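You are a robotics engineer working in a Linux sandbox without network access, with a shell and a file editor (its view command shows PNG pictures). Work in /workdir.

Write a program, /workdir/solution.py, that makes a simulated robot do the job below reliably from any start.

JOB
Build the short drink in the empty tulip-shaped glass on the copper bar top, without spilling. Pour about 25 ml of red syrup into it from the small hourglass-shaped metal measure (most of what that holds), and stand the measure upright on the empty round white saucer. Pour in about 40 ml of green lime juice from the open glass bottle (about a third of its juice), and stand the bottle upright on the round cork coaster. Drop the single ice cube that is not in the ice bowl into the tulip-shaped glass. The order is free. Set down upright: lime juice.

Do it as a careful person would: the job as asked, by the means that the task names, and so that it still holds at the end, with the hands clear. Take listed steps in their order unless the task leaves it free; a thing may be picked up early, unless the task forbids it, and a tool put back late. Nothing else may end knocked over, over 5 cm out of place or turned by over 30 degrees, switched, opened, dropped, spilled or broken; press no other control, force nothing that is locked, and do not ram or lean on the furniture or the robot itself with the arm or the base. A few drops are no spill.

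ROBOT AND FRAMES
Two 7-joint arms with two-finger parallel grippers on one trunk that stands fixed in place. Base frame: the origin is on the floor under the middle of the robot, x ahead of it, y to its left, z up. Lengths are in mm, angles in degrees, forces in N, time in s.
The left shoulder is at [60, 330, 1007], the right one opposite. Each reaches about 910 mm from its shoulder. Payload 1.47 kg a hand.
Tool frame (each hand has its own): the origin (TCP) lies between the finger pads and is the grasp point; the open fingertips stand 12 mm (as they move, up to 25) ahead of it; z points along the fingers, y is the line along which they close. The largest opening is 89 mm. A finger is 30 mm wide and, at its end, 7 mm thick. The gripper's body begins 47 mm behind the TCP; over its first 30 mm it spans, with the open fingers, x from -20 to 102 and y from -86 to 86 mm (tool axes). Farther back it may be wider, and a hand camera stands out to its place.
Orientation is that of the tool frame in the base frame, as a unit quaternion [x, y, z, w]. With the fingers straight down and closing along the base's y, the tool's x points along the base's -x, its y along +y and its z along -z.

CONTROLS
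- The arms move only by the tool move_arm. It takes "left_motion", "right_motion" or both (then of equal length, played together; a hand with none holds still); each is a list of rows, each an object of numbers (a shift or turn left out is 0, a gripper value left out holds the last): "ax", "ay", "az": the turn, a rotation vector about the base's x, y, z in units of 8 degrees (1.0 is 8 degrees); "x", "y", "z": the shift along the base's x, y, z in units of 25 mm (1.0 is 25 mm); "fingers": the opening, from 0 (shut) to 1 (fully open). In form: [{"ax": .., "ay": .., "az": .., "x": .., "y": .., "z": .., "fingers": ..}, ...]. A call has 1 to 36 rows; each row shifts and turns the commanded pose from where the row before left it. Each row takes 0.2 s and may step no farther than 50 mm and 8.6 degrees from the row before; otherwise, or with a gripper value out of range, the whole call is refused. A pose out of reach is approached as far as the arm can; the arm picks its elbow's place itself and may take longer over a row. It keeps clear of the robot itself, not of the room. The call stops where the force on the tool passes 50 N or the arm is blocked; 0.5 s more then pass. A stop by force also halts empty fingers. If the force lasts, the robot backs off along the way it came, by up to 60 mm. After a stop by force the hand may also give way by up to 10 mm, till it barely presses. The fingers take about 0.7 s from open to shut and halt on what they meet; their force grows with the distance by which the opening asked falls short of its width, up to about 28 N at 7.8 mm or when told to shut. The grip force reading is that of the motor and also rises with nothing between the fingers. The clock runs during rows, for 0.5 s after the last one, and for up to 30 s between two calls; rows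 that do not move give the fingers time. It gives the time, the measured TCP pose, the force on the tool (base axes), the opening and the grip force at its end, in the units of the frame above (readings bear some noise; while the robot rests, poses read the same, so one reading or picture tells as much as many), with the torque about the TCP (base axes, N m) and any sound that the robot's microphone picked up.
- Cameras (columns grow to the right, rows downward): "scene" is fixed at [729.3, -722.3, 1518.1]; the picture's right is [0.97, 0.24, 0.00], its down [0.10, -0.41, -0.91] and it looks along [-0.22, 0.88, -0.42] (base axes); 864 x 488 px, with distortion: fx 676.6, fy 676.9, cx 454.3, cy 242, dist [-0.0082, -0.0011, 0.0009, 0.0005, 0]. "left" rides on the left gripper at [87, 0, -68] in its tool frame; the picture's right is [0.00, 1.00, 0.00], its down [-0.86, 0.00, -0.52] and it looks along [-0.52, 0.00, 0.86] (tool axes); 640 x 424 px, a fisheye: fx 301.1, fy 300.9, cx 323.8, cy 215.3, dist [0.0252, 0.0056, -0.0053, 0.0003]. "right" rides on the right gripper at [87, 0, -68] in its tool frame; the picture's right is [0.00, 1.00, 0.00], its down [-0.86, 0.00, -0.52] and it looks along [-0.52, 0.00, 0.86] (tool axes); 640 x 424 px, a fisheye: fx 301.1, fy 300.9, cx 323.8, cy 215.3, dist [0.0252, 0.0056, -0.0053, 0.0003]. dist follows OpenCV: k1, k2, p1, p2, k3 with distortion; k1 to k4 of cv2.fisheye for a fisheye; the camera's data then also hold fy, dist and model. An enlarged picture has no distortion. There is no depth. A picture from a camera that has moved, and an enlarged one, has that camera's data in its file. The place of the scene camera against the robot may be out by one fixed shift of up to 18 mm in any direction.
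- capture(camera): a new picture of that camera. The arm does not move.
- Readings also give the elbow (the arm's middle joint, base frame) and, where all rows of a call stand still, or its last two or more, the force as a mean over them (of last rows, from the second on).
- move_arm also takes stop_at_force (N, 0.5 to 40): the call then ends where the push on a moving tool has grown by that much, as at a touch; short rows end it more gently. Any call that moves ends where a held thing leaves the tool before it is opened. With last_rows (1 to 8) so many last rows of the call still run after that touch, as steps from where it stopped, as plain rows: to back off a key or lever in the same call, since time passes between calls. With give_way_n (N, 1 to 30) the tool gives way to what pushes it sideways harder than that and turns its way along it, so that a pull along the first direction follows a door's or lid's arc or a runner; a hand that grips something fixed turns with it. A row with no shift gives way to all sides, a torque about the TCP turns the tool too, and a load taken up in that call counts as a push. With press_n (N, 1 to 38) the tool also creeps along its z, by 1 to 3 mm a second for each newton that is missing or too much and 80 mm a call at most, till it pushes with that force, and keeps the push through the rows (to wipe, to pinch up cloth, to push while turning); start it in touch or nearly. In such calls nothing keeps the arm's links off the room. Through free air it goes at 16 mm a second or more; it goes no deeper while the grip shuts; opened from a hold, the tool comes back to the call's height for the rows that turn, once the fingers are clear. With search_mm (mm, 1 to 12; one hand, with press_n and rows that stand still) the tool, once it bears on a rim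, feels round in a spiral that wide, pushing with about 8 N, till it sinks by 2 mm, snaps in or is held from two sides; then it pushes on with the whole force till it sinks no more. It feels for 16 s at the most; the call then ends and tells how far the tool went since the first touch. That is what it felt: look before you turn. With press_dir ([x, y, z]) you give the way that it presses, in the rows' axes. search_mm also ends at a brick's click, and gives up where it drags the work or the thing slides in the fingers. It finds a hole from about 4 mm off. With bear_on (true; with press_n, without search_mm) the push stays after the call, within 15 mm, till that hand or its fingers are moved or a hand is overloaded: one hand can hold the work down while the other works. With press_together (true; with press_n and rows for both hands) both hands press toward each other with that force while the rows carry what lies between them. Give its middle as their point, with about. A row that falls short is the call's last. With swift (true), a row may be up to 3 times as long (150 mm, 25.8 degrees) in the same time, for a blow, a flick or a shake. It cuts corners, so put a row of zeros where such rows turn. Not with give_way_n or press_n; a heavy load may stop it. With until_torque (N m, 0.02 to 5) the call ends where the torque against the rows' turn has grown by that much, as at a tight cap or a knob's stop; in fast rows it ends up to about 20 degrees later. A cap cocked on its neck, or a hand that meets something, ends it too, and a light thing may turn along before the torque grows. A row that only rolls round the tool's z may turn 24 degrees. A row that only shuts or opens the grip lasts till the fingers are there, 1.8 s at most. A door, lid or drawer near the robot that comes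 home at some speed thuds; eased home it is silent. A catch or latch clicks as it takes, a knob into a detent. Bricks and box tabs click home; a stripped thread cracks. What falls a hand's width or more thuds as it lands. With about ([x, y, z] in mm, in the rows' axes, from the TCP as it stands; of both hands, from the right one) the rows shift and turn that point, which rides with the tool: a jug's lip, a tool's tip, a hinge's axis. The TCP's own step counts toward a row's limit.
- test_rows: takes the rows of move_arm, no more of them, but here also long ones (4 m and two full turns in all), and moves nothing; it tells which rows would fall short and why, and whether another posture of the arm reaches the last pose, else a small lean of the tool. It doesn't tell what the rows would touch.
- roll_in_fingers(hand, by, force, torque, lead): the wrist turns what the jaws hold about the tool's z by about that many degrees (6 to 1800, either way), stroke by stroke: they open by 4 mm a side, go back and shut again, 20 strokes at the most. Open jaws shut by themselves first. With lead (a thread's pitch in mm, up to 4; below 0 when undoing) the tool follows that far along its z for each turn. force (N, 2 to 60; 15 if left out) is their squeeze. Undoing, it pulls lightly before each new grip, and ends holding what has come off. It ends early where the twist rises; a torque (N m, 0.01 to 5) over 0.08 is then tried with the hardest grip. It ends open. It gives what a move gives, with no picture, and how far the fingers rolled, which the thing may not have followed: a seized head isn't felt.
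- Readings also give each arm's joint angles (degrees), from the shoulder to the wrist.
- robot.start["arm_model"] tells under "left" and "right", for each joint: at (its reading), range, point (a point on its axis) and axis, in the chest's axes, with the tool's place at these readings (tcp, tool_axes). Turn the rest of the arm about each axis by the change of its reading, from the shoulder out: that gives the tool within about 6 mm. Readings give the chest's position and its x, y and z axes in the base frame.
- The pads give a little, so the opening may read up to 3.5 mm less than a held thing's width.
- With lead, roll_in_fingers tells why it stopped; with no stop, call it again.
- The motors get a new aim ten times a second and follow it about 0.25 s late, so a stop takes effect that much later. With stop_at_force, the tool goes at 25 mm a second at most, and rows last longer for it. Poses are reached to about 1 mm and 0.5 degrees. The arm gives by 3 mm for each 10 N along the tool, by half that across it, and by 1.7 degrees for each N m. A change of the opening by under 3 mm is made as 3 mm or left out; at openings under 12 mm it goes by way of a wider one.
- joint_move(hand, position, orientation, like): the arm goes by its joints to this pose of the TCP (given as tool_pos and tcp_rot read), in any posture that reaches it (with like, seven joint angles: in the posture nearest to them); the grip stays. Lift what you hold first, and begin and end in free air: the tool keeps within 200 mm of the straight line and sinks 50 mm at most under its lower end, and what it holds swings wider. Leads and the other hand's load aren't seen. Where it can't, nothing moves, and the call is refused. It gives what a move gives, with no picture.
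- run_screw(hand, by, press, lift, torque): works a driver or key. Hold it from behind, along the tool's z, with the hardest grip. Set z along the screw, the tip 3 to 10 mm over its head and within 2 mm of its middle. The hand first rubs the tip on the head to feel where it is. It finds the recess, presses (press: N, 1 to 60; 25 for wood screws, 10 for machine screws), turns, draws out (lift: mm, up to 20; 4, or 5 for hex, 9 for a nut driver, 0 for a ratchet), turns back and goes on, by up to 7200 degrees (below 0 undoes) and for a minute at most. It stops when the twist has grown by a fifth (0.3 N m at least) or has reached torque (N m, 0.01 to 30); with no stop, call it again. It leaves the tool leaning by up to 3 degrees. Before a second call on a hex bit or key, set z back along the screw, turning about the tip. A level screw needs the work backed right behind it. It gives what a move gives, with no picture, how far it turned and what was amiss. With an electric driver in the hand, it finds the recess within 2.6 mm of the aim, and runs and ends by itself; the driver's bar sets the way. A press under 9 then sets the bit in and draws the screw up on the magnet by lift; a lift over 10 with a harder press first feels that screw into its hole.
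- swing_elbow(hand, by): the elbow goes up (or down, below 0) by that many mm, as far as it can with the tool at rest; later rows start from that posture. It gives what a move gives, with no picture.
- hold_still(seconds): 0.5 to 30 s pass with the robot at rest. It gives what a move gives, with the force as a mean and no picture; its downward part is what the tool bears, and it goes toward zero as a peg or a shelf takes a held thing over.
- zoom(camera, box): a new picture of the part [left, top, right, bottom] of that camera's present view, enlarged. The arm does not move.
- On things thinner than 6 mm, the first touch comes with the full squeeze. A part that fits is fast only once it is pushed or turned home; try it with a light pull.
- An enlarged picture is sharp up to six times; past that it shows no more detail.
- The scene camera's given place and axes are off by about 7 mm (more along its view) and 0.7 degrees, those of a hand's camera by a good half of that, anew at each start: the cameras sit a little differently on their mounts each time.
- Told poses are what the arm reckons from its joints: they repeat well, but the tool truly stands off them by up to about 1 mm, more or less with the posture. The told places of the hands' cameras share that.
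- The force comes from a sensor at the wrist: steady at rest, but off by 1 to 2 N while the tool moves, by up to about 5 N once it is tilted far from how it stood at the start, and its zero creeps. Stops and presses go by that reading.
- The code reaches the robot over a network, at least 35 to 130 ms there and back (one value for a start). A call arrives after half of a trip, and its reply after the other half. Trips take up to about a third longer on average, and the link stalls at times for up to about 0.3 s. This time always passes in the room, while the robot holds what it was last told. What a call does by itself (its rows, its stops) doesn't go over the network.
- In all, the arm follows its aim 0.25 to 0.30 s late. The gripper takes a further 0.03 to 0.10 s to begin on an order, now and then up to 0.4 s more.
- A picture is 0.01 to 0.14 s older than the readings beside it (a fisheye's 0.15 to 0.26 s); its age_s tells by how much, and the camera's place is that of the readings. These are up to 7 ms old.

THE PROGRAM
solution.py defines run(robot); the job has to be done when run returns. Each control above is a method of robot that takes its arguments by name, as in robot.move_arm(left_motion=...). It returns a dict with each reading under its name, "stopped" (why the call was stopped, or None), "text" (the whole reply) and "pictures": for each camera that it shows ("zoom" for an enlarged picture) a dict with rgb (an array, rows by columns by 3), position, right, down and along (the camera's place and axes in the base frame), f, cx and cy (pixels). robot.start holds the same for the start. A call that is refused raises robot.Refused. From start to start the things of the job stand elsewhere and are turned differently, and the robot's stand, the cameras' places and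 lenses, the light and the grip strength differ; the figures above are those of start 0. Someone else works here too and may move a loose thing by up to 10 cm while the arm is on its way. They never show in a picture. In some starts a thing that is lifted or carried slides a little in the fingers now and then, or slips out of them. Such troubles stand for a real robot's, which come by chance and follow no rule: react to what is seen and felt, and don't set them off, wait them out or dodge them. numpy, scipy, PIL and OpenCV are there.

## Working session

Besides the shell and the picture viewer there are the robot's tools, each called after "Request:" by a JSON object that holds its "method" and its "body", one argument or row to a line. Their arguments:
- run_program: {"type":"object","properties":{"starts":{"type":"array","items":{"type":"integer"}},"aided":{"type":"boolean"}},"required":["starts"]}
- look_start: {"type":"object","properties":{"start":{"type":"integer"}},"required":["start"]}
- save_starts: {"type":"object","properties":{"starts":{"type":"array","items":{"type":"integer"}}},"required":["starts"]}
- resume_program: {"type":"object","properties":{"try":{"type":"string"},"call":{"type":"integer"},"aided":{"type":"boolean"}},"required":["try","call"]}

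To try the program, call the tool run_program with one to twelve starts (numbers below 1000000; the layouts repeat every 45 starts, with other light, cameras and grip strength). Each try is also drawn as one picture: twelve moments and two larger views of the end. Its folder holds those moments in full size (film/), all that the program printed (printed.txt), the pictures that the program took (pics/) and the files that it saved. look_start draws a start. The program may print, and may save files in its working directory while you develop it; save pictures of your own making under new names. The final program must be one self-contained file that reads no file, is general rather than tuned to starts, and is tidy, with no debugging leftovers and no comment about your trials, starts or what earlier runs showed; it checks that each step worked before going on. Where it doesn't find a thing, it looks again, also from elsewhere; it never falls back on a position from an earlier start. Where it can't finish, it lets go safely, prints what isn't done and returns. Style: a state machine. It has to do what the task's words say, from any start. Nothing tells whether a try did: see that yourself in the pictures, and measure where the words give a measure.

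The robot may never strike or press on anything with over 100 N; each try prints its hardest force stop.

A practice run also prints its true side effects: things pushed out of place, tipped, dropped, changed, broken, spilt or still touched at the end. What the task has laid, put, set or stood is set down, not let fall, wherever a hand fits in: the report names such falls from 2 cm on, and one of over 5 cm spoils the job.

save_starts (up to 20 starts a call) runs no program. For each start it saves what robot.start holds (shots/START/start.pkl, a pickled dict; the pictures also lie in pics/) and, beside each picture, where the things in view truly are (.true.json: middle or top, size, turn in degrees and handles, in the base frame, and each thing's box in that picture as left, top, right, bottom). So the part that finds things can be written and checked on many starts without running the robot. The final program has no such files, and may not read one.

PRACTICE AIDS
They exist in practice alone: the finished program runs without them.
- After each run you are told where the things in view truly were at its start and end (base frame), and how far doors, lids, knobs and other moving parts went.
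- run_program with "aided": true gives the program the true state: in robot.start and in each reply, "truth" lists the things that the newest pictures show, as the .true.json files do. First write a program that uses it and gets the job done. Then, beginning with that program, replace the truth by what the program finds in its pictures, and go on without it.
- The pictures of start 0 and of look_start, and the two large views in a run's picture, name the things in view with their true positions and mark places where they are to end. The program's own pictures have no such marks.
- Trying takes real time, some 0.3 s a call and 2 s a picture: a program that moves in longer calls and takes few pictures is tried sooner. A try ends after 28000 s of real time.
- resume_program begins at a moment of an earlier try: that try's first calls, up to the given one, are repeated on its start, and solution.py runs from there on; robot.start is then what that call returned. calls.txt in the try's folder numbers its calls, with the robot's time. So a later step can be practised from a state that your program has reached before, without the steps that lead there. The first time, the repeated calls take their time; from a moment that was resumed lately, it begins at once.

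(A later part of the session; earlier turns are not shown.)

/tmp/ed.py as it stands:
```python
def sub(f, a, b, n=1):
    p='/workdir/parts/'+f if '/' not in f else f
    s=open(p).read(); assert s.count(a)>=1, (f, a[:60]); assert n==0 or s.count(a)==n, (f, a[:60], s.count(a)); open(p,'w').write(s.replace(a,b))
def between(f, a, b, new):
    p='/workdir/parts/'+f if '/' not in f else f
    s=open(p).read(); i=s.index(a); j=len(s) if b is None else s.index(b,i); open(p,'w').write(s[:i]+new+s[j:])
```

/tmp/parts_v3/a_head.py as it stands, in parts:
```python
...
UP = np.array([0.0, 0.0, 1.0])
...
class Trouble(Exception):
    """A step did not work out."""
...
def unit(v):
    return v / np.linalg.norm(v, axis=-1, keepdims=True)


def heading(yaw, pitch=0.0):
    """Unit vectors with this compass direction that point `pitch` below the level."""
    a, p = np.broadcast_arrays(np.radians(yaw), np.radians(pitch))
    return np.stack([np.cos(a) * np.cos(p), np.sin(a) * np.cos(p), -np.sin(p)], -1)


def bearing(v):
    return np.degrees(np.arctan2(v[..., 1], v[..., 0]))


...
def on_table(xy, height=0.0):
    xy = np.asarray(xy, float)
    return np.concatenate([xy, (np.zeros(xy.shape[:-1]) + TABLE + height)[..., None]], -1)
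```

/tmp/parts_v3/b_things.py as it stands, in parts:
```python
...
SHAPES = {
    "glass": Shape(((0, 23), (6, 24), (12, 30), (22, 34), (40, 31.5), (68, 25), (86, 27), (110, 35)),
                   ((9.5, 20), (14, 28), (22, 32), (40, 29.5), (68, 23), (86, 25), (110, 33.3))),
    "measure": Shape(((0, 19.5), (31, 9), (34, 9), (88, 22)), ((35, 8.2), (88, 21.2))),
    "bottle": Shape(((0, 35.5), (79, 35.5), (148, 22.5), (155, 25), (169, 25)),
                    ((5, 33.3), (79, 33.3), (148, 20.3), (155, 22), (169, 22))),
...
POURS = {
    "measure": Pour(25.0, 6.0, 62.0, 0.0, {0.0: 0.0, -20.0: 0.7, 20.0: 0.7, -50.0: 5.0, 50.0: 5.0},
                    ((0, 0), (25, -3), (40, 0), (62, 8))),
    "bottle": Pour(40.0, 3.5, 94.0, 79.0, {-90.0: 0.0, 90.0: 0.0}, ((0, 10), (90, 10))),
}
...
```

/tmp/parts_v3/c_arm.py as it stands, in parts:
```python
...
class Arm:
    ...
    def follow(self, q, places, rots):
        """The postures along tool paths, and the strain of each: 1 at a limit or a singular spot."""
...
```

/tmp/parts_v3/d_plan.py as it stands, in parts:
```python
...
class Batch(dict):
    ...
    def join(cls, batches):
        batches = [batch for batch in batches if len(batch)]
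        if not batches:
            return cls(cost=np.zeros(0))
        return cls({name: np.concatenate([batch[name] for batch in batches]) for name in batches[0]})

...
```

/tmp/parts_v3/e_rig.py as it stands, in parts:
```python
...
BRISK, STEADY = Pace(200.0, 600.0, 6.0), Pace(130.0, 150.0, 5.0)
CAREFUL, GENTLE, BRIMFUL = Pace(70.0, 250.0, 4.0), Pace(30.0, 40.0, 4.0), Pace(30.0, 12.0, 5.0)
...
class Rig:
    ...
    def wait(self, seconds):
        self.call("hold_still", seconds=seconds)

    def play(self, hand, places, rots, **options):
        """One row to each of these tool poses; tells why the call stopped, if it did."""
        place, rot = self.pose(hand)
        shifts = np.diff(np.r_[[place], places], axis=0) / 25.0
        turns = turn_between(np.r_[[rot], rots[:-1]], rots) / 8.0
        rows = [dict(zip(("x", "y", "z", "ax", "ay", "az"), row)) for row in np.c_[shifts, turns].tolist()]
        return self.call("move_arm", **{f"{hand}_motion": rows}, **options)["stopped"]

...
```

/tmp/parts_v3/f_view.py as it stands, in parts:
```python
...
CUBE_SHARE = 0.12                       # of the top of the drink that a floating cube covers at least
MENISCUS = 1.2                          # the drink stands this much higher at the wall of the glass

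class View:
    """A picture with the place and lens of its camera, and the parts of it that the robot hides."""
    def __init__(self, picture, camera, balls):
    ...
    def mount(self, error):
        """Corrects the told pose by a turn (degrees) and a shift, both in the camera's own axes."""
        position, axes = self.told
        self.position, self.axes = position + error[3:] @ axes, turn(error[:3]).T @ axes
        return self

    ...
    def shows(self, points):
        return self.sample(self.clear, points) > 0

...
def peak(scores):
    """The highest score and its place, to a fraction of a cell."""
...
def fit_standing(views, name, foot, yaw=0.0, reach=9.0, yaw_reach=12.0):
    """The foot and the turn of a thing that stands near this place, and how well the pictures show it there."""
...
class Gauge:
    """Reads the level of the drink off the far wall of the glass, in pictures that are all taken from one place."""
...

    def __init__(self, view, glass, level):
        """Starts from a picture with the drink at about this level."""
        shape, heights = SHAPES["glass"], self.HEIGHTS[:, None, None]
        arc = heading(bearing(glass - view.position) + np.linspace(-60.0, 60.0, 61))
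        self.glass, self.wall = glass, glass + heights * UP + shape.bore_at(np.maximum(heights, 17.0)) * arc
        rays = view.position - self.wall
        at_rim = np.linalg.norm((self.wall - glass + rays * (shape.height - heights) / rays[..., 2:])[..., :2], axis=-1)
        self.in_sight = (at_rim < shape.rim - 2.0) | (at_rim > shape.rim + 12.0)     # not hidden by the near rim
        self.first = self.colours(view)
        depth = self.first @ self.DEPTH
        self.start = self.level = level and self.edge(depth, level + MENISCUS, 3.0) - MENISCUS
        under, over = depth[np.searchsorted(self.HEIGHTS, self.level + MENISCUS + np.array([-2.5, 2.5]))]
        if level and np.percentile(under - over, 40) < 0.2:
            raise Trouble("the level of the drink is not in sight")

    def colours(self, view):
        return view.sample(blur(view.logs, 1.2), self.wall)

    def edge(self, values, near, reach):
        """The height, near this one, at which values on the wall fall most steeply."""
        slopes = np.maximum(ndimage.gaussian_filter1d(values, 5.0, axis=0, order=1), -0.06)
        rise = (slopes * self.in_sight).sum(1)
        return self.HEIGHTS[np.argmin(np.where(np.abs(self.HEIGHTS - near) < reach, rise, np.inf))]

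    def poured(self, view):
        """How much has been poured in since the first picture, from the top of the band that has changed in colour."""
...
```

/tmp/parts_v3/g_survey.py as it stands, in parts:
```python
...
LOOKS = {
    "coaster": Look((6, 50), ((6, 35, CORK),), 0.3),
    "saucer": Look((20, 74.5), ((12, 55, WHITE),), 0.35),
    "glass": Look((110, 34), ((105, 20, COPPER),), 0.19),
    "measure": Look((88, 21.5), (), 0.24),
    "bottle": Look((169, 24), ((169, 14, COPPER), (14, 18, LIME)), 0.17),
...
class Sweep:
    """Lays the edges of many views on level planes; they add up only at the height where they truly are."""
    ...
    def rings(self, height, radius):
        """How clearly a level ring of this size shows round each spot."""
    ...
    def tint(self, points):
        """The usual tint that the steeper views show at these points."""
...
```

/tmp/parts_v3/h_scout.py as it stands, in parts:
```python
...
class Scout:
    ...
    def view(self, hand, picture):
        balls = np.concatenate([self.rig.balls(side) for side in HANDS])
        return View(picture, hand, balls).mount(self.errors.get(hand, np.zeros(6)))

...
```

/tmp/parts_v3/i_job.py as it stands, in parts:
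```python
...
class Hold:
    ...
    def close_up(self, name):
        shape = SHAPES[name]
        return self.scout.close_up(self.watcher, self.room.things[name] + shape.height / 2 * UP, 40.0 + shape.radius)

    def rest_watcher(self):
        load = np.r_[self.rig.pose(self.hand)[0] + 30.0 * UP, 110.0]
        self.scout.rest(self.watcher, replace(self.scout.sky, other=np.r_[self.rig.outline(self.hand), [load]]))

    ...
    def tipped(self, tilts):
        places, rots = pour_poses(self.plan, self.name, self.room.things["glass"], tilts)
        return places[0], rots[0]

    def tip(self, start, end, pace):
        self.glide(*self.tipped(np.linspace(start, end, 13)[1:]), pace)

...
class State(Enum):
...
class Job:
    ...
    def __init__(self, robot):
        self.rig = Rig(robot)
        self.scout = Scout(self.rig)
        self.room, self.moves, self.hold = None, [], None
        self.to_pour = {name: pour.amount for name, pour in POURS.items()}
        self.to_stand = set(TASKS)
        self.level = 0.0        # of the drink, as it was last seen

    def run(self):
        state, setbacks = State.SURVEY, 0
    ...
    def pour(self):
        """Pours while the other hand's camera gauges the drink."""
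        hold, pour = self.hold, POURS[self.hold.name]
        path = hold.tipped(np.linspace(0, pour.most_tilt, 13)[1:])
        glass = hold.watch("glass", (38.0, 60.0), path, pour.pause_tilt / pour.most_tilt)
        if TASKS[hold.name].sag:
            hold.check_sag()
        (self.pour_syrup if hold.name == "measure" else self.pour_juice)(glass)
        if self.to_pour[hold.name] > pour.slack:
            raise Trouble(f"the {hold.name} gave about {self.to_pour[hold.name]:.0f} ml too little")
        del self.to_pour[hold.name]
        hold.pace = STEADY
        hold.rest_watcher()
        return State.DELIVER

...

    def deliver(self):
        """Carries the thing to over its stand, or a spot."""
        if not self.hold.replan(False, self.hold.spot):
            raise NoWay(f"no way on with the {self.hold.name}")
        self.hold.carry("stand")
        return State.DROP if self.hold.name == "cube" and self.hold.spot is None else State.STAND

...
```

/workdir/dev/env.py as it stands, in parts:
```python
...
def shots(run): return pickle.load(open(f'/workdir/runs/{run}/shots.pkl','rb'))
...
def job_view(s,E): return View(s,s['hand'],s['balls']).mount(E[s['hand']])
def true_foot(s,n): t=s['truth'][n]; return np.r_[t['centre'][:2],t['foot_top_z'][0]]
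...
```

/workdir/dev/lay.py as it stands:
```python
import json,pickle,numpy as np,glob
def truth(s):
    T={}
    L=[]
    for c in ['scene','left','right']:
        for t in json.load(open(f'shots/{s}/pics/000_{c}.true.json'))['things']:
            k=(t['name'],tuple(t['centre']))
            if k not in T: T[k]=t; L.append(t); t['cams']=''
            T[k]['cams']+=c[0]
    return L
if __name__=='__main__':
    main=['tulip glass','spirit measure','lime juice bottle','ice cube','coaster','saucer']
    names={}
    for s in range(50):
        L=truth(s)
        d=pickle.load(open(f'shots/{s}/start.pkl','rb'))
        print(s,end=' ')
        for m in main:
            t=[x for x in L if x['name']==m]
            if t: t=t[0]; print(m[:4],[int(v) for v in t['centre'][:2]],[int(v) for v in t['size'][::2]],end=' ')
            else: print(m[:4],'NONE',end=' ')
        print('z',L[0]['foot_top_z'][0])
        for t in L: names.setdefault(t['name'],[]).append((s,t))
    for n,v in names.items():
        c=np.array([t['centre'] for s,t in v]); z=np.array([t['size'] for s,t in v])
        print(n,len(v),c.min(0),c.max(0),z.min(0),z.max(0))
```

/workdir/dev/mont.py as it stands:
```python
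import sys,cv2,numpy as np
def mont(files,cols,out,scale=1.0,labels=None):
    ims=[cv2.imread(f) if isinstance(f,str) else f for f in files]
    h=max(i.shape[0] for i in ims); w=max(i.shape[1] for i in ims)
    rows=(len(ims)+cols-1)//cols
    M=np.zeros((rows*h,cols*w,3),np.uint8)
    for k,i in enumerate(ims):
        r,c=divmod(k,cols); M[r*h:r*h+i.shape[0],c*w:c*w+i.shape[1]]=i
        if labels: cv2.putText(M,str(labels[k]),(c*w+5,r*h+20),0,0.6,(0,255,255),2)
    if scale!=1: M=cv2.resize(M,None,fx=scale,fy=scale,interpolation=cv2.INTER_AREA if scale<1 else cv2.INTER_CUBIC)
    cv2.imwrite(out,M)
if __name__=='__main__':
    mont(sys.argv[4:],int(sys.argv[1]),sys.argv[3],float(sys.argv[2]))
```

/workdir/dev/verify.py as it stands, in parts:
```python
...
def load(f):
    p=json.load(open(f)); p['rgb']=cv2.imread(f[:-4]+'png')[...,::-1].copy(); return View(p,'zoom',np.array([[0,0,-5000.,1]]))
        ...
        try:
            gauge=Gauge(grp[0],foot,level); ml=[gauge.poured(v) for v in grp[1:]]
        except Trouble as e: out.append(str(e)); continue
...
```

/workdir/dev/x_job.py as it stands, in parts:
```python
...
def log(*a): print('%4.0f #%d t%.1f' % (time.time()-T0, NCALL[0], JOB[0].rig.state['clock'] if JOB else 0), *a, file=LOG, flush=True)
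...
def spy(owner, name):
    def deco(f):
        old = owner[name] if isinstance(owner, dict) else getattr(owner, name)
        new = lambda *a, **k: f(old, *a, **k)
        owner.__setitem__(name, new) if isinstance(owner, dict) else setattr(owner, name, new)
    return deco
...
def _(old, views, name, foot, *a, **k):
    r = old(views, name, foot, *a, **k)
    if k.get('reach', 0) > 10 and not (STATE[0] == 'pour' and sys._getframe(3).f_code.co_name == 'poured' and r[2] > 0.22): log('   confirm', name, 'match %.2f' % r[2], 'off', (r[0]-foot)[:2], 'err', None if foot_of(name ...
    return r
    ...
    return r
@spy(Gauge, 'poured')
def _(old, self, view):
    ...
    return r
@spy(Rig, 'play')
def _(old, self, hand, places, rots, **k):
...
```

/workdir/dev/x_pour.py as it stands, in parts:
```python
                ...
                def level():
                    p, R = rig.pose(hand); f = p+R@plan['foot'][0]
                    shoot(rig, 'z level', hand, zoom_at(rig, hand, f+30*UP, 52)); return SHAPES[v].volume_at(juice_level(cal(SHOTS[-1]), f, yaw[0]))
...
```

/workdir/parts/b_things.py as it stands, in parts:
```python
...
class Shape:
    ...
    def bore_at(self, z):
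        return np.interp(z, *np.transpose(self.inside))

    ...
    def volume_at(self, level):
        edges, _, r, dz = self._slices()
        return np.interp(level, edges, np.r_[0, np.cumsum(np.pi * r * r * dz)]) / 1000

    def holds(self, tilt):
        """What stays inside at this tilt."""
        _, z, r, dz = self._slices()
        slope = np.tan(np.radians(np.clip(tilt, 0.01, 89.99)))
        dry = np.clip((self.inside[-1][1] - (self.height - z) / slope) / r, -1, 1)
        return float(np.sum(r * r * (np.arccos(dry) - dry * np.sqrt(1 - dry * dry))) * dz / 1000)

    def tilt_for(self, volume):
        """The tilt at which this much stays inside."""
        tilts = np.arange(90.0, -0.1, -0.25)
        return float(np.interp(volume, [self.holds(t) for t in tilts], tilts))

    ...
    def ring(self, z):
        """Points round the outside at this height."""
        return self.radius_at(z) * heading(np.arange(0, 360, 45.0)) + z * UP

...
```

View /workdir/runs/071_start171/film.png

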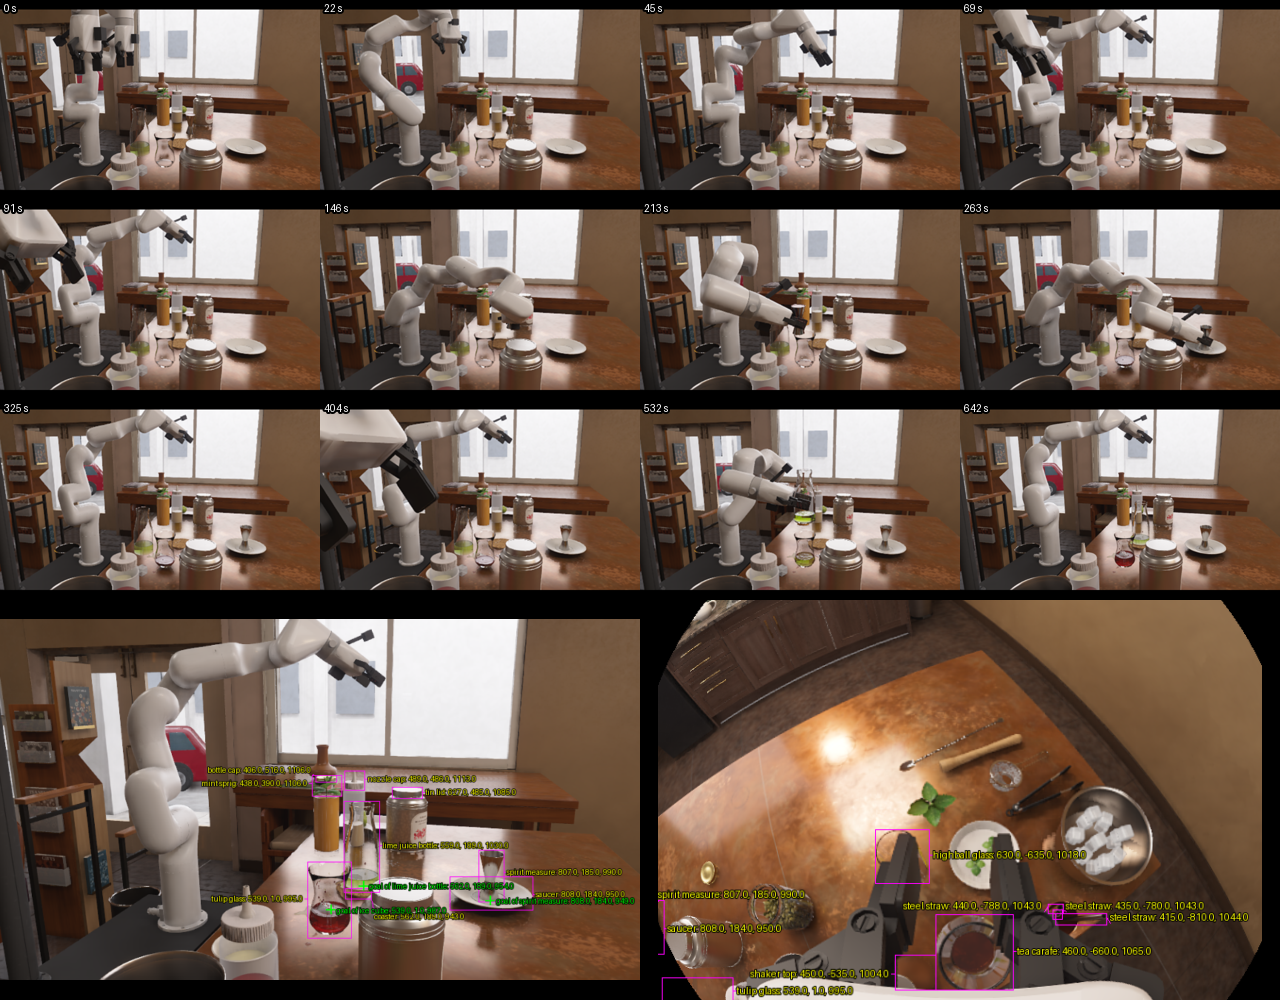

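```bash
cd /workdir && python3 - <<'E'
exec(open('/tmp/ed.py').read())
f='parts/f_view.py'
between(f,'''    def __init__(self, view, glass, level):
        """Starts from a picture with the drink''','''    def colours(self, view):''','''    def __init__(self, view, glass):
        shape, heights = SHAPES["glass"], self.HEIGHTS[:, None, None]
        arc = heading(bearing(glass - view.position) + np.linspace(-60.0, 60.0, 61))
        self.glass, self.wall = glass, glass + heights * UP + shape.bore_at(np.maximum(heights, 17.0)) * arc
        rays = view.position - self.wall
        at_rim = np.linalg.norm((self.wall - glass + rays * (shape.height - heights) / rays[..., 2:])[..., :2], axis=-1)
        self.in_sight = (at_rim < shape.rim - 2.0) | (at_rim > shape.rim + 12.0)     # not hidden by the near rim
        self.first, self.level = self.colours(view), 0.0

    def find_level(self, last):
        """Seeks the drink in the first picture, as near as may be to the level at which it was last seen."""
        depth = self.first @ self.DEPTH
        edges = self.HEIGHTS[25:-25][np.percentile(depth[:-50] - depth[50:], 40, axis=1) > 0.2]
        if len(edges):
            self.level = self.edge(depth, edges[np.argmin(np.abs(edges - MENISCUS - last))], 3.5) - MENISCUS
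        if self.level < last - 5.0:
            raise Trouble("the level of the drink is not in sight")

''')
print(open(f).read()[-3900:])
E
cat /tmp/ed.py
```

```text
t_standing([view], name, foot, yaw, reach=18.0, yaw_reach=18.0)
    if match < 0.16 or np.linalg.norm(np.cross(fitted - foot, unit(foot - view.position))) > slack:
        raise Trouble(f"the {name} is not seen where it was")
    return fitted, yaw


def fit_sunk(view, name, foot):
    """How far a vessel that is held upright hangs under this place of its foot; 0 unless the picture shows it."""
    middle, aside = 15.0, np.cross(UP, heading(bearing(foot - view.position)))

    def pose_of(x):
        return foot - (middle + x[:, :1]) * UP + x[:, 1:] * aside, np.tile(np.eye(3), (len(x), 1, 1))

    x, match = fit_pose([view], name, pose_of, [(24.0, 1.5), (6.0, 1.5)])
    return middle + x[0] if match > 0.2 else 0.0


class Gauge:
    """Reads the level of the drink off the far wall of the glass, in pictures that are all taken from one place."""

    HEIGHTS = np.arange(8.0, 56.0, 0.1)
    DEPTH = np.array([1.0, -3.0, 1.0])      # weights of log colours: the drink is redder and darker than the copper

    def __init__(self, view, glass):
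        shape, heights = SHAPES["glass"], self.HEIGHTS[:, None, None]
        arc = heading(bearing(glass - view.position) + np.linspace(-60.0, 60.0, 61))
        self.glass, self.wall = glass, glass + heights * UP + shape.bore_at(np.maximum(heights, 17.0)) * arc
        rays = view.position - self.wall
        at_rim = np.linalg.norm((self.wall - glass + rays * (shape.height - heights) / rays[..., 2:])[..., :2], axis=-1)
        self.in_sight = (at_rim < shape.rim - 2.0) | (at_rim > shape.rim + 12.0)     # not hidden by the near rim
        self.first, self.level = self.colours(view), 0.0

    def find_level(self, last):
        """Seeks the drink in the first picture, as near as may be to the level at which it was last seen."""
        depth = self.first @ self.DEPTH
        edges = self.HEIGHTS[25:-25][np.percentile(depth[:-50] - depth[50:], 40, axis=1) > 0.2]
        if len(edges):
            self.level = self.edge(depth, edges[np.argmin(np.abs(edges - MENISCUS - last))], 3.5) - MENISCUS
        if self.level < last - 5.0:
            raise Trouble("the level of the drink is not in sight")

    def colours(self, view):
        return view.sample(blur(view.logs, 1.2), self.wall)

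    def edge(self, values, near, reach):
        """The height, near this one, at which values on the wall fall most steeply."""
        slopes = np.maximum(ndimage.gaussian_filter1d(values, 5.0, axis=0, order=1), -0.06)
        rise = (slopes * self.in_sight).sum(1)
        return self.HEIGHTS[np.argmin(np.where(np.abs(self.HEIGHTS - near) < reach, rise, np.inf))]

    def poured(self, view):
        """How much has been poured in since the first picture, from the top of the band that has changed in colour."""
        confirm(view, "glass", self.glass)
        change = self.colours(view) - self.first
        change -= np.median(change[-100:][self.in_sight[-100:]], 0)     # the camera sets its exposure anew
        change = np.maximum(np.abs(change).max(-1), np.abs(change @ self.DEPTH) / 2.0)
        votes = (np.minimum(change / 0.1 - 1, 1) * self.in_sight).mean(1) * (self.HEIGHTS > self.level + MENISCUS)
        if np.cumsum(votes).max() > 3.0:
            self.level = max(self.edge(change, self.HEIGHTS[np.argmax(np.cumsum(votes))], 1.5) - MENISCUS, self.level)
        return SHAPES["glass"].volume_at(self.level) - SHAPES["glass"].volume_at(self.start)


def drink_top(view, glass, level):
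    """The log colours of the top of the drink."""
    radii = 24.0 * np.sqrt(np.linspace(0, 1, 12))[:, None, None]
    points = glass + level * UP + radii * heading(np.arange(0, 360, 10.0))
    return view.sample(blur(view.logs, 1.0), points).reshape(-1, 3)


def cube_share(top):
    """How much of the top of the drink is pale, as it is where an ice cube floats."""
    return np.mean(top[:, 1] > np.percentile(top[:, 1], 20) + 0.5)

def sub(f, a, b, n=1):
    p='/workdir/parts/'+f if '/' not in f else f
    s=open(p).read(); assert s.count(a)>=1, (f, a[:60]); assert n==0 or s.count(a)==n, (f, a[:60], s.count(a)); open(p,'w').write(s.replace(a,b))
def between(f, a, b, new):
    p='/workdir/parts/'+f if '/' not in f else f
    s=open(p).read(); i=s.index(a); j=len(s) if b is None else s.index(b,i); open(p,'w').write(s[:i]+new+s[j:])
```

```bash
cd /workdir && python3 - <<'E'
exec(open('/tmp/ed.py').read())
f='f_view.py'
between(f,'''    def find_level(self, last):''','''    def colours(self, view):''','''    def find_level(self, last):
        """Seeks the top of the drink in the first picture; of several edges, the one nearest to its last level."""
        depth = self.first @ self.DEPTH
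        edges = self.HEIGHTS[25:-25][np.percentile(depth[:-50] - depth[50:], 40, axis=1) > 0.2]
        if len(edges):
            self.level = self.edge(depth, edges[np.argmin(np.abs(edges - MENISCUS - last))], 3.5) - MENISCUS

''')
sub(f,'''    def poured(self, view):
        """How much has been poured in since the first picture, from the top of the band that has changed in colour."""''','''    def follow(self, view):
        """Raises the level to the top of the band that has changed in colour since the first picture."""''')
sub(f,'''        return SHAPES["glass"].volume_at(self.level) - SHAPES["glass"].volume_at(self.start)
''','')
sub(f,'MENISCUS = 1.2 ','MENISCUS = 1.5 ')
f='i_job.py'
sub(f,'''        self.level = 0.0        # of the drink, as it was last seen
''','''        self.level = 0.0        # of the drink, as it was last seen
        self.bases = {}         # the level at which each pour began
''')
between(f,'''        if self.to_pour[hold.name] > pour.slack:
            raise''','''    def deliver(self):''','''        short = self.to_pour.pop(hold.name)
        if short > pour.slack:
            print(f"Not done: tipped to its limit, the {hold.name} gave about {short:.0f} ml too little.")
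        hold.pace = STEADY
        hold.rest_watcher()
        return State.DELIVER

    def start_gauge(self, glass):
        """Finds the level of the drink; one that differs from the last counts once it is seen a second time."""
        gauge, last = Gauge(self.hold.close_up("glass"), glass), self.level
        if self.bases:
            gauge.find_level(last)
        self.level = gauge.level or last
        if abs(gauge.level - last) > 4.0:
            raise Trouble("the level of the drink is not seen where it was")
        self.bases.setdefault(self.hold.name, gauge.level)
        self.book()
        return gauge

    def read_gauge(self, gauge):
        gauge.follow(self.hold.close_up("glass"))
        self.level = gauge.level
        self.book()

    def book(self):
        """Takes what the drink has gained off what is still to be poured."""
        name, glass = self.hold.name, SHAPES["glass"]
        gained = glass.volume_at(self.level) - glass.volume_at(self.bases[name])
        self.to_pour[name] = min(self.to_pour[name], POURS[name].amount - gained)

    def pour_syrup(self, glass):
        """Tips the measure at a stroke, as syrup would creep down its side."""
        hold, shape, pour, gauge = self.hold, SHAPES["measure"], POURS["measure"], self.start_gauge(glass)
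        keeps, tilt = shape.holds(0.0) - (pour.amount - self.to_pour["measure"]), 0.0
        while self.to_pour["measure"] > pour.slack and tilt < pour.most_tilt:
            keeps -= self.to_pour["measure"]
            tilt = min(shape.tilt_for(keeps) + 0.5, pour.most_tilt)
            try:
                self.rig.play(hold.hand, *hold.tipped(tilt * np.array([0.13, 0.42, 0.74, 1.0])), swift=True)
                self.rig.wait(1.5)
            finally:
                hold.tip(tilt, 0.0, BRISK)
            self.rig.wait(1.0)
            self.read_gauge(gauge)
            if self.level == 0:
                raise Trouble("the syrup does not show in the glass")

    def pour_juice(self, glass):
        """Tips the bottle in short pours, each a little farther, and gauges the drink at rest between them."""
        hold, pour, tilt = self.hold, POURS["bottle"], 83.0
        try:
            hold.tip(0.0, pour.pause_tilt, STEADY)
            gauge, at_first = self.start_gauge(glass), self.to_pour["bottle"]
            while (due := self.to_pour["bottle"]) > pour.slack and tilt < pour.most_tilt:
                step = min(np.clip(due / 15.0, 0.5, 1.4), pour.most_tilt - tilt)
                tilt += step
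                try:
                    hold.tip(pour.pause_tilt, tilt, GENTLE)
                    self.rig.wait(2.5)
                finally:
                    hold.tip(tilt, pour.pause_tilt, CAREFUL)
                if at_first - due > 5.0:
                    self.to_pour["bottle"] -= self.LEAST_FLOW * step
                self.read_gauge(gauge)
        finally:
            hold.tip(pour.pause_tilt, 0.0, BRISK)

''')
E
python3 - <<'E'
exec(open('/workdir/dev/env.py').read())
m=SHAPES['measure']; print(m.holds(0), [ (v,m.tilt_for(v)) for v in (-5,0,1,3,6,9,13,15)], [(t,round(m.holds(t),1)) for t in (40,50,55,60,62)])
print(sys.version)
E
awk 'length>120' parts/*.py; python3 /tmp/unused.py
```

```text
38.324860555913666 [(-5, 90.0), (0, 76.25), (1, 72.35534883875648), (3, 68.10836457312104), (6, 63.14745463887266), (9, 58.57548296284928), (13, 51.988730408487406), (15, 48.43072811701042)] [(40, 19.4), (50, 14.1), (55, 11.2), (60, 8.1), (62, 6.8)]
3.13.15 (main, Aug  5 2026, 12:25:43) [GCC 15.3.0]
never loaded: ['_', '__init__', '__len__', 'bring', 'deliver', 'drop', 'give_up', 'plane']
_ {'R'}
EXTRA {'job'}
clutter {'plane'}
undefined: set()
```

```bash
cd /workdir && export OMP_NUM_THREADS=1 OPENBLAS_NUM_THREADS=1 && python3 - <<'E'
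exec(open('/tmp/ed.py').read())
between('dev/x_job.py',"@spy(Gauge, 'poured')","@spy(Rig, 'play')",'''@spy(Job, 'read_gauge')
def _(old, self, gauge):
    z0 = self.level; old(self, gauge); n = self.hold.name
    log('   level %.1f -> %.1f, poured %.1f ml' % (z0, self.level, POURS[n].amount - self.to_pour[n]))
''')
sub('dev/x_job.py',"co_name == 'poured'","co_name == 'follow'")
sub('dev/verify.py',"gauge=Gauge(grp[0],foot,level); ml=[gauge.poured(v) for v in grp[1:]]","""gauge=Gauge(grp[0],foot); level and gauge.find_level(level); gauge.start=gauge.level
            ml=[gauge.follow(v) or G.volume_at(gauge.level)-G.volume_at(gauge.start) for v in grp[1:]]""")
E
cat > /tmp/lev2.py <<'E'
exec(open('/workdir/dev/env.py').read())
G=SHAPES['glass']; last={}
for f in sorted(glob.glob('/tmp/zooms/*.pkl')):
    run,g=pickle.load(open(f,'rb')); s=g[0]
    if s['name']=='cube' or len(g)<2: continue
    vs=[View(s,s['hand'],s['balls']).mount(s['error']) for s in g]
    foot,_,m=fit_standing(vs[:1],'glass',s['foot'],reach=18.)
    i=1 if s['name']=='measure' else min(2,len(g)-1)
    ga=Gauge(vs[i],foot); L=last.get(run,0.)
    if run in last: ga.find_level(L)
    z0=ga.level
    try: ml=[ga.follow(v) or G.volume_at(ga.level)-G.volume_at(z0) for v in vs[i+1:]]
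    except Trouble as e: ml=[]; print(e)
    last[run]=ga.level or L
    print(f[-7:-4],'%-13s'%run,s['name'][0],'diff %+.1f'%(z0-L),'%.1f->%.1f'%(z0,ga.level),' '.join('%.0f'%x for x in ml),flush=True)
E
python3 /tmp/lev2.py > /tmp/lev2.txt; grep ' m ' /tmp/lev2.txt | awk '{print $NF}' | tr '\n' ' '; echo; grep ' b ' /tmp/lev2.txt | awk '{print $5}' | tr '\n' ' '; echo;  grep ' b ' /tmp/lev2.txt | awk '{print $NF}' | tr '\n' ' '; grep 165 /tmp/lev2.txt; grep -v ' [mb] ' /tmp/lev2.txt
```

```text
24 26 25 26 26 26 28 23 21 24 26 28 23 24 24 24 29 27 28 28 24 23 23 24 28 27 23 26 24 28 26 28 24 24 27 23 23 22 24 34 21.9->21.9 22.1->22.1 0 0 0 26 26 27 26 25 25 25 
-1.2 +0.5 +0.8 -0.5 -0.4 -0.6 -0.8 -1.4 +0.2 +1.1 +0.8 -0.2 -1.0 +0.3 -0.1 +0.5 +1.5 -0.3 +0.1 +0.2 -0.9 +0.4 -0.5 +0.1 -0.4 +0.4 -1.3 +0.6 +0.2 +0.1 -0.5 -0.2 -0.7 +0.5 +0.3 +0.0 -0.5 +0.1 +0.6 +0.3 -0.7 -1.4 +1.0 -0.3 -0.9 +0.9 -0.5 
22 13 21.3->21.3 55 44 45 38 38 42 43 43 43 44 50 38 42 40 41 39 37 38 43 75 40 43 40 46 44 42 46 38 37 45 42 42 41 38 39 41 43 43 43 42 40 40 39 44 121 071_start165  m diff +0.0 0.0->23.1 26 34 34
122 071_start165  m diff -1.2 21.9->21.9 
123 071_start165  m diff +0.2 22.1->22.1 
124 071_start165  m diff -1.3 20.8->20.8 0 0 0
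125 071_start165  m diff +1.7 22.5->22.5 0 0 0
126 071_start165  m diff -0.7 21.8->21.8 0 0 0
```

```bash
cd /workdir && export OMP_NUM_THREADS=1 OPENBLAS_NUM_THREADS=1 && cat > /tmp/fg.py <<'E'
import sys; part=int(sys.argv[1])
exec(open('/workdir/dev/env.py').read())
def cands(self,name):
    look=LOOKS[name]; rings=self.rings(*look.ring); out=[]
    for _ in range(5):
        clarity,index=peak(rings); cv2.circle(rings,(int(index[1]),int(index[0])),15,0.0,-1)
        foot=on_table(self.LOW+index*self.CELL); top=foot+look.ring[0]*UP
        views=[v for v in self.views if v.shows(np.array([[foot,top]])).all()]
        if not views: continue
        views.sort(key=lambda v:np.linalg.norm(v.position-top)); r=[]
        amiss=sum(np.sum((self.tint(foot+z*UP+rr*heading(np.arange(0,360,20.0)))-t)**2) for z,rr,t in look.tints)
        for plain in (True,False):
            SHAPES[name]=replace(SHAPES[name],plain_foot=plain); fitted,yaw,match=fit_standing(views[:6],name,foot,reach=4.0,yaw_reach=45.0)
            r.append(((clarity+match)/2*np.exp(-amiss/0.45**2),(foot+fitted)/2))
        out.append(r)
    return out
for f in sorted(glob.glob('/workdir/runs/*/shots.pkl'))[part::2]:
    run=f.split('/')[-2]
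    if int(run[:3])<44: continue
    try: S,E,T,ST=pickle.load(open(f,'rb'))
    except Exception: continue
    surveys=[];prev=None
    for s in S:
        if s.get('state')=='survey':
            if prev!='survey': surveys.append([])
            surveys[-1].append(s)
        prev=s.get('state')
    for sv in surveys[:1]+surveys[1:][-1:]:
        if not sv[-1]['truth']['glass']: continue
        t=true_foot(sv[-1],'glass'); C=cands(Sweep([job_view(s,E) for s in sv]),'glass'); txt=''
        for k in (0,1):
            own=[c[k] for c in C if np.linalg.norm(c[k][1]-t)<10]; riv=[c[k][0] for c in C if np.linalg.norm(c[k][1]-t)>=10]
            txt+=' | %.2f vs %.2f err %.1f'%(own[0][0] if own else 0,max(riv),np.linalg.norm(own[0][1]-t) if own else 99)
        print(run,len(sv),txt,flush=True)
E
(python3 /tmp/fg.py 0 > /tmp/fg0.txt 2>&1 &  python3 /tmp/fg.py 1 > /tmp/fg1.txt 2>&1; wait); sort /tmp/fg0.txt /tmp/fg1.txt
```

```text
044_start26 26  | 0.32 vs 0.18 err 1.6 | 0.34 vs 0.20 err 1.6
044_start27 26  | 0.31 vs 0.16 err 1.6 | 0.34 vs 0.19 err 1.5
044_start28 51  | 0.28 vs 0.17 err 0.3 | 0.32 vs 0.20 err 0.5
044_start29 26  | 0.31 vs 0.17 err 0.9 | 0.35 vs 0.19 err 0.9
044_start32 52  | 0.26 vs 0.16 err 2.5 | 0.28 vs 0.18 err 2.5
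044_start35 26  | 0.32 vs 0.18 err 1.5 | 0.34 vs 0.20 err 1.4
045_start28 26  | 0.25 vs 0.17 err 0.2 | 0.28 vs 0.20 err 0.1
045_start28 26  | 0.29 vs 0.16 err 0.4 | 0.32 vs 0.19 err 0.5
045_start30 26  | 0.32 vs 0.16 err 1.9 | 0.35 vs 0.19 err 2.0
045_start31 26  | 0.31 vs 0.13 err 0.8 | 0.35 vs 0.16 err 0.8
045_start32 52  | 0.27 vs 0.16 err 2.6 | 0.30 vs 0.18 err 2.5
045_start33 26  | 0.30 vs 0.17 err 0.8 | 0.32 vs 0.19 err 0.7
045_start34 26  | 0.31 vs 0.16 err 0.4 | 0.34 vs 0.19 err 0.5
046_start32 26  | 0.26 vs 0.15 err 2.5 | 0.28 vs 0.17 err 2.4
046_start36 26  | 0.31 vs 0.18 err 0.8 | 0.34 vs 0.20 err 0.9
046_start37 26  | 0.26 vs 0.16 err 3.2 | 0.29 vs 0.19 err 2.9
046_start38 26  | 0.32 vs 0.16 err 0.4 | 0.34 vs 0.19 err 0.3
046_start39 26  | 0.27 vs 0.14 err 1.2 | 0.30 vs 0.17 err 1.1
046_start40 26  | 0.33 vs 0.17 err 1.4 | 0.36 vs 0.19 err 1.4
046_start41 26  | 0.30 vs 0.17 err 1.6 | 0.33 vs 0.20 err 1.6
046_start42 26  | 0.28 vs 0.17 err 0.3 | 0.31 vs 0.20 err 0.4
046_start43 26  | 0.29 vs 0.18 err 1.0 | 0.31 vs 0.21 err 1.0
046_start44 26  | 0.31 vs 0.17 err 0.3 | 0.33 vs 0.20 err 0.4
046_start44 26  | 0.31 vs 0.17 err 0.4 | 0.32 vs 0.19 err 0.4
047_start50 26  | 0.27 vs 0.04 err 0.2 | 0.30 vs 0.05 err 0.2
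047_start53 26  | 0.28 vs 0.15 err 1.8 | 0.31 vs 0.17 err 1.8
047_start66 26  | 0.32 vs 0.16 err 0.6 | 0.35 vs 0.19 err 0.7
047_start74 26  | 0.31 vs 0.19 err 1.8 | 0.35 vs 0.21 err 1.8
047_start82 26  | 0.29 vs 0.19 err 1.8 | 0.32 vs 0.21 err 1.8
047_start83 26  | 0.33 vs 0.17 err 2.2 | 0.35 vs 0.20 err 2.2
047_start88 26  | 0.30 vs 0.18 err 0.5 | 0.33 vs 0.21 err 0.5
047_start89 26  | 0.31 vs 0.17 err 0.7 | 0.34 vs 0.19 err 0.7
049_start82 26  | 0.27 vs 0.18 err 1.8 | 0.29 vs 0.20 err 1.7
049_start82 26  | 0.27 vs 0.19 err 1.8 | 0.30 vs 0.21 err 1.7
052_start108 26  | 0.31 vs 0.18 err 0.6 | 0.34 vs 0.20 err 0.6
066_start119 26  | 0.28 vs 0.17 err 2.0 | 0.32 vs 0.20 err 1.9
066_start120 26  | 0.32 vs 0.17 err 1.6 | 0.34 vs 0.20 err 1.7
066_start121 26  | 0.28 vs 0.05 err 1.4 | 0.30 vs 0.06 err 1.5
066_start123 26  | 0.30 vs 0.19 err 1.5 | 0.32 vs 0.21 err 1.5
066_start124 26  | 0.33 vs 0.18 err 1.1 | 0.35 vs 0.21 err 1.0
066_start125 26  | 0.31 vs 0.19 err 1.0 | 0.33 vs 0.21 err 1.0
066_start126 26  | 0.33 vs 0.19 err 1.0 | 0.35 vs 0.22 err 0.9
066_start127 26  | 0.30 vs 0.19 err 1.1 | 0.33 vs 0.21 err 1.2
066_start128 26  | 0.32 vs 0.17 err 1.7 | 0.34 vs 0.20 err 1.7
066_start129 26  | 0.28 vs 0.15 err 1.5 | 0.31 vs 0.18 err 1.5
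066_start130 26  | 0.32 vs 0.18 err 1.5 | 0.35 vs 0.20 err 1.4
070_start164 26  | 0.31 vs 0.19 err 1.7 | 0.36 vs 0.22 err 1.7
071_start165 26  | 0.28 vs 0.20 err 2.1 | 0.31 vs 0.23 err 2.1
071_start165 26  | 0.31 vs 0.19 err 2.2 | 0.34 vs 0.22 err 2.2
071_start166 26  | 0.27 vs 0.04 err 0.2 | 0.31 vs 0.05 err 0.3
071_start167 26  | 0.27 vs 0.15 err 1.1 | 0.29 vs 0.17 err 1.0
071_start168 26  | 0.30 vs 0.17 err 2.3 | 0.31 vs 0.20 err 2.3
071_start169 26  | 0.34 vs 0.17 err 1.0 | 0.37 vs 0.19 err 1.0
071_start170 26  | 0.31 vs 0.19 err 1.9 | 0.33 vs 0.21 err 1.8
071_start171 26  | 0.30 vs 0.19 err 1.0 | 0.32 vs 0.22 err 1.0
071_start171 26  | 0.31 vs 0.19 err 0.9 | 0.34 vs 0.22 err 0.8
071_start172 26  | 0.28 vs 0.18 err 1.3 | 0.31 vs 0.20 err 1.2
```

```bash
cd /workdir && export OMP_NUM_THREADS=1 OPENBLAS_NUM_THREADS=1 && sed -i 's/((105, 20, COPPER),), 0.19)/((105, 20, COPPER),), 0.24)/' parts/g_survey.py && cat > /tmp/mv.py <<'E'
import sys; part=int(sys.argv[1])
exec(open('/workdir/dev/env.py').read())
rng=np.random.default_rng(part); out=[]; own=[]
for f in sorted(glob.glob('/tmp/zooms/*.pkl'))[part::2]:
    run,g=pickle.load(open(f,'rb')); s=g[0]; v=View(s,s['hand'],s['balls']).mount(s['error']); along=heading(bearing(s['foot']-v.position))
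    if not v.shows(s['foot'][None,None]+50*UP).all(): continue
    SHAPES['glass']=replace(SHAPES['glass'],plain_foot=False)
    for t in g[1:][-5:]:
        if abs(t['f']/s['f']-1)<0.1: own.append(fit_standing([View(t,t['hand'],t['balls']).mount(t['error'])],'glass',s['foot']-3*along,reach=8.)[2])
    for k in range(7):
        d=rng.uniform(20,60); a=rng.uniform(0,360) if k>2 else rng.choice([0,180])+rng.normal(0,15); exp=s['foot']+d*heading(bearing(along)+a); r=[d,a]
        for plain in (True,False):
            SHAPES['glass']=replace(SHAPES['glass'],plain_foot=plain); fitted,_,m=fit_standing([v],'glass',exp,reach=18.)
            r+=[m,np.linalg.norm(np.cross(fitted-exp,unit(exp-v.position)))]
        out.append(r)
pickle.dump((out,own),open('/tmp/mv%d.pkl'%part,'wb'))
E
(python3 /tmp/mv.py 0 & python3 /tmp/mv.py 1; wait); python3 - <<'E'
import pickle,numpy as np
a,b=[pickle.load(open('/tmp/mv%d.pkl'%i,'rb')) for i in (0,1)]; o=np.array(a[0]+b[0]); own=np.array(a[1]+b[1]); print(len(o),np.sort(own)[:12].round(2),len(own))
for nm,i in (('old',2),('new',4)):
    for th in (0.16,0.2,0.22,0.25,0.28): print(nm,th,[(lo,int(((o[:,i]>th)&(o[:,i+1]<10)&(o[:,0]>=lo)&(o[:,0]<lo+10)).sum())) for lo in (20,30,40,50)])
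E
```

```text
1029 [0.32 0.32 0.33 0.33 0.33 0.33 0.33 0.34 0.34 0.34 0.34 0.34] 433
old 0.16 [(20, 9), (30, 0), (40, 2), (50, 7)]
old 0.2 [(20, 5), (30, 0), (40, 0), (50, 0)]
old 0.22 [(20, 5), (30, 0), (40, 0), (50, 0)]
old 0.25 [(20, 4), (30, 0), (40, 0), (50, 0)]
old 0.28 [(20, 3), (30, 0), (40, 0), (50, 0)]
new 0.16 [(20, 10), (30, 3), (40, 2), (50, 8)]
new 0.2 [(20, 9), (30, 0), (40, 1), (50, 2)]
new 0.22 [(20, 8), (30, 0), (40, 0), (50, 2)]
new 0.25 [(20, 8), (30, 0), (40, 0), (50, 0)]
new 0.28 [(20, 8), (30, 0), (40, 0), (50, 0)]
```

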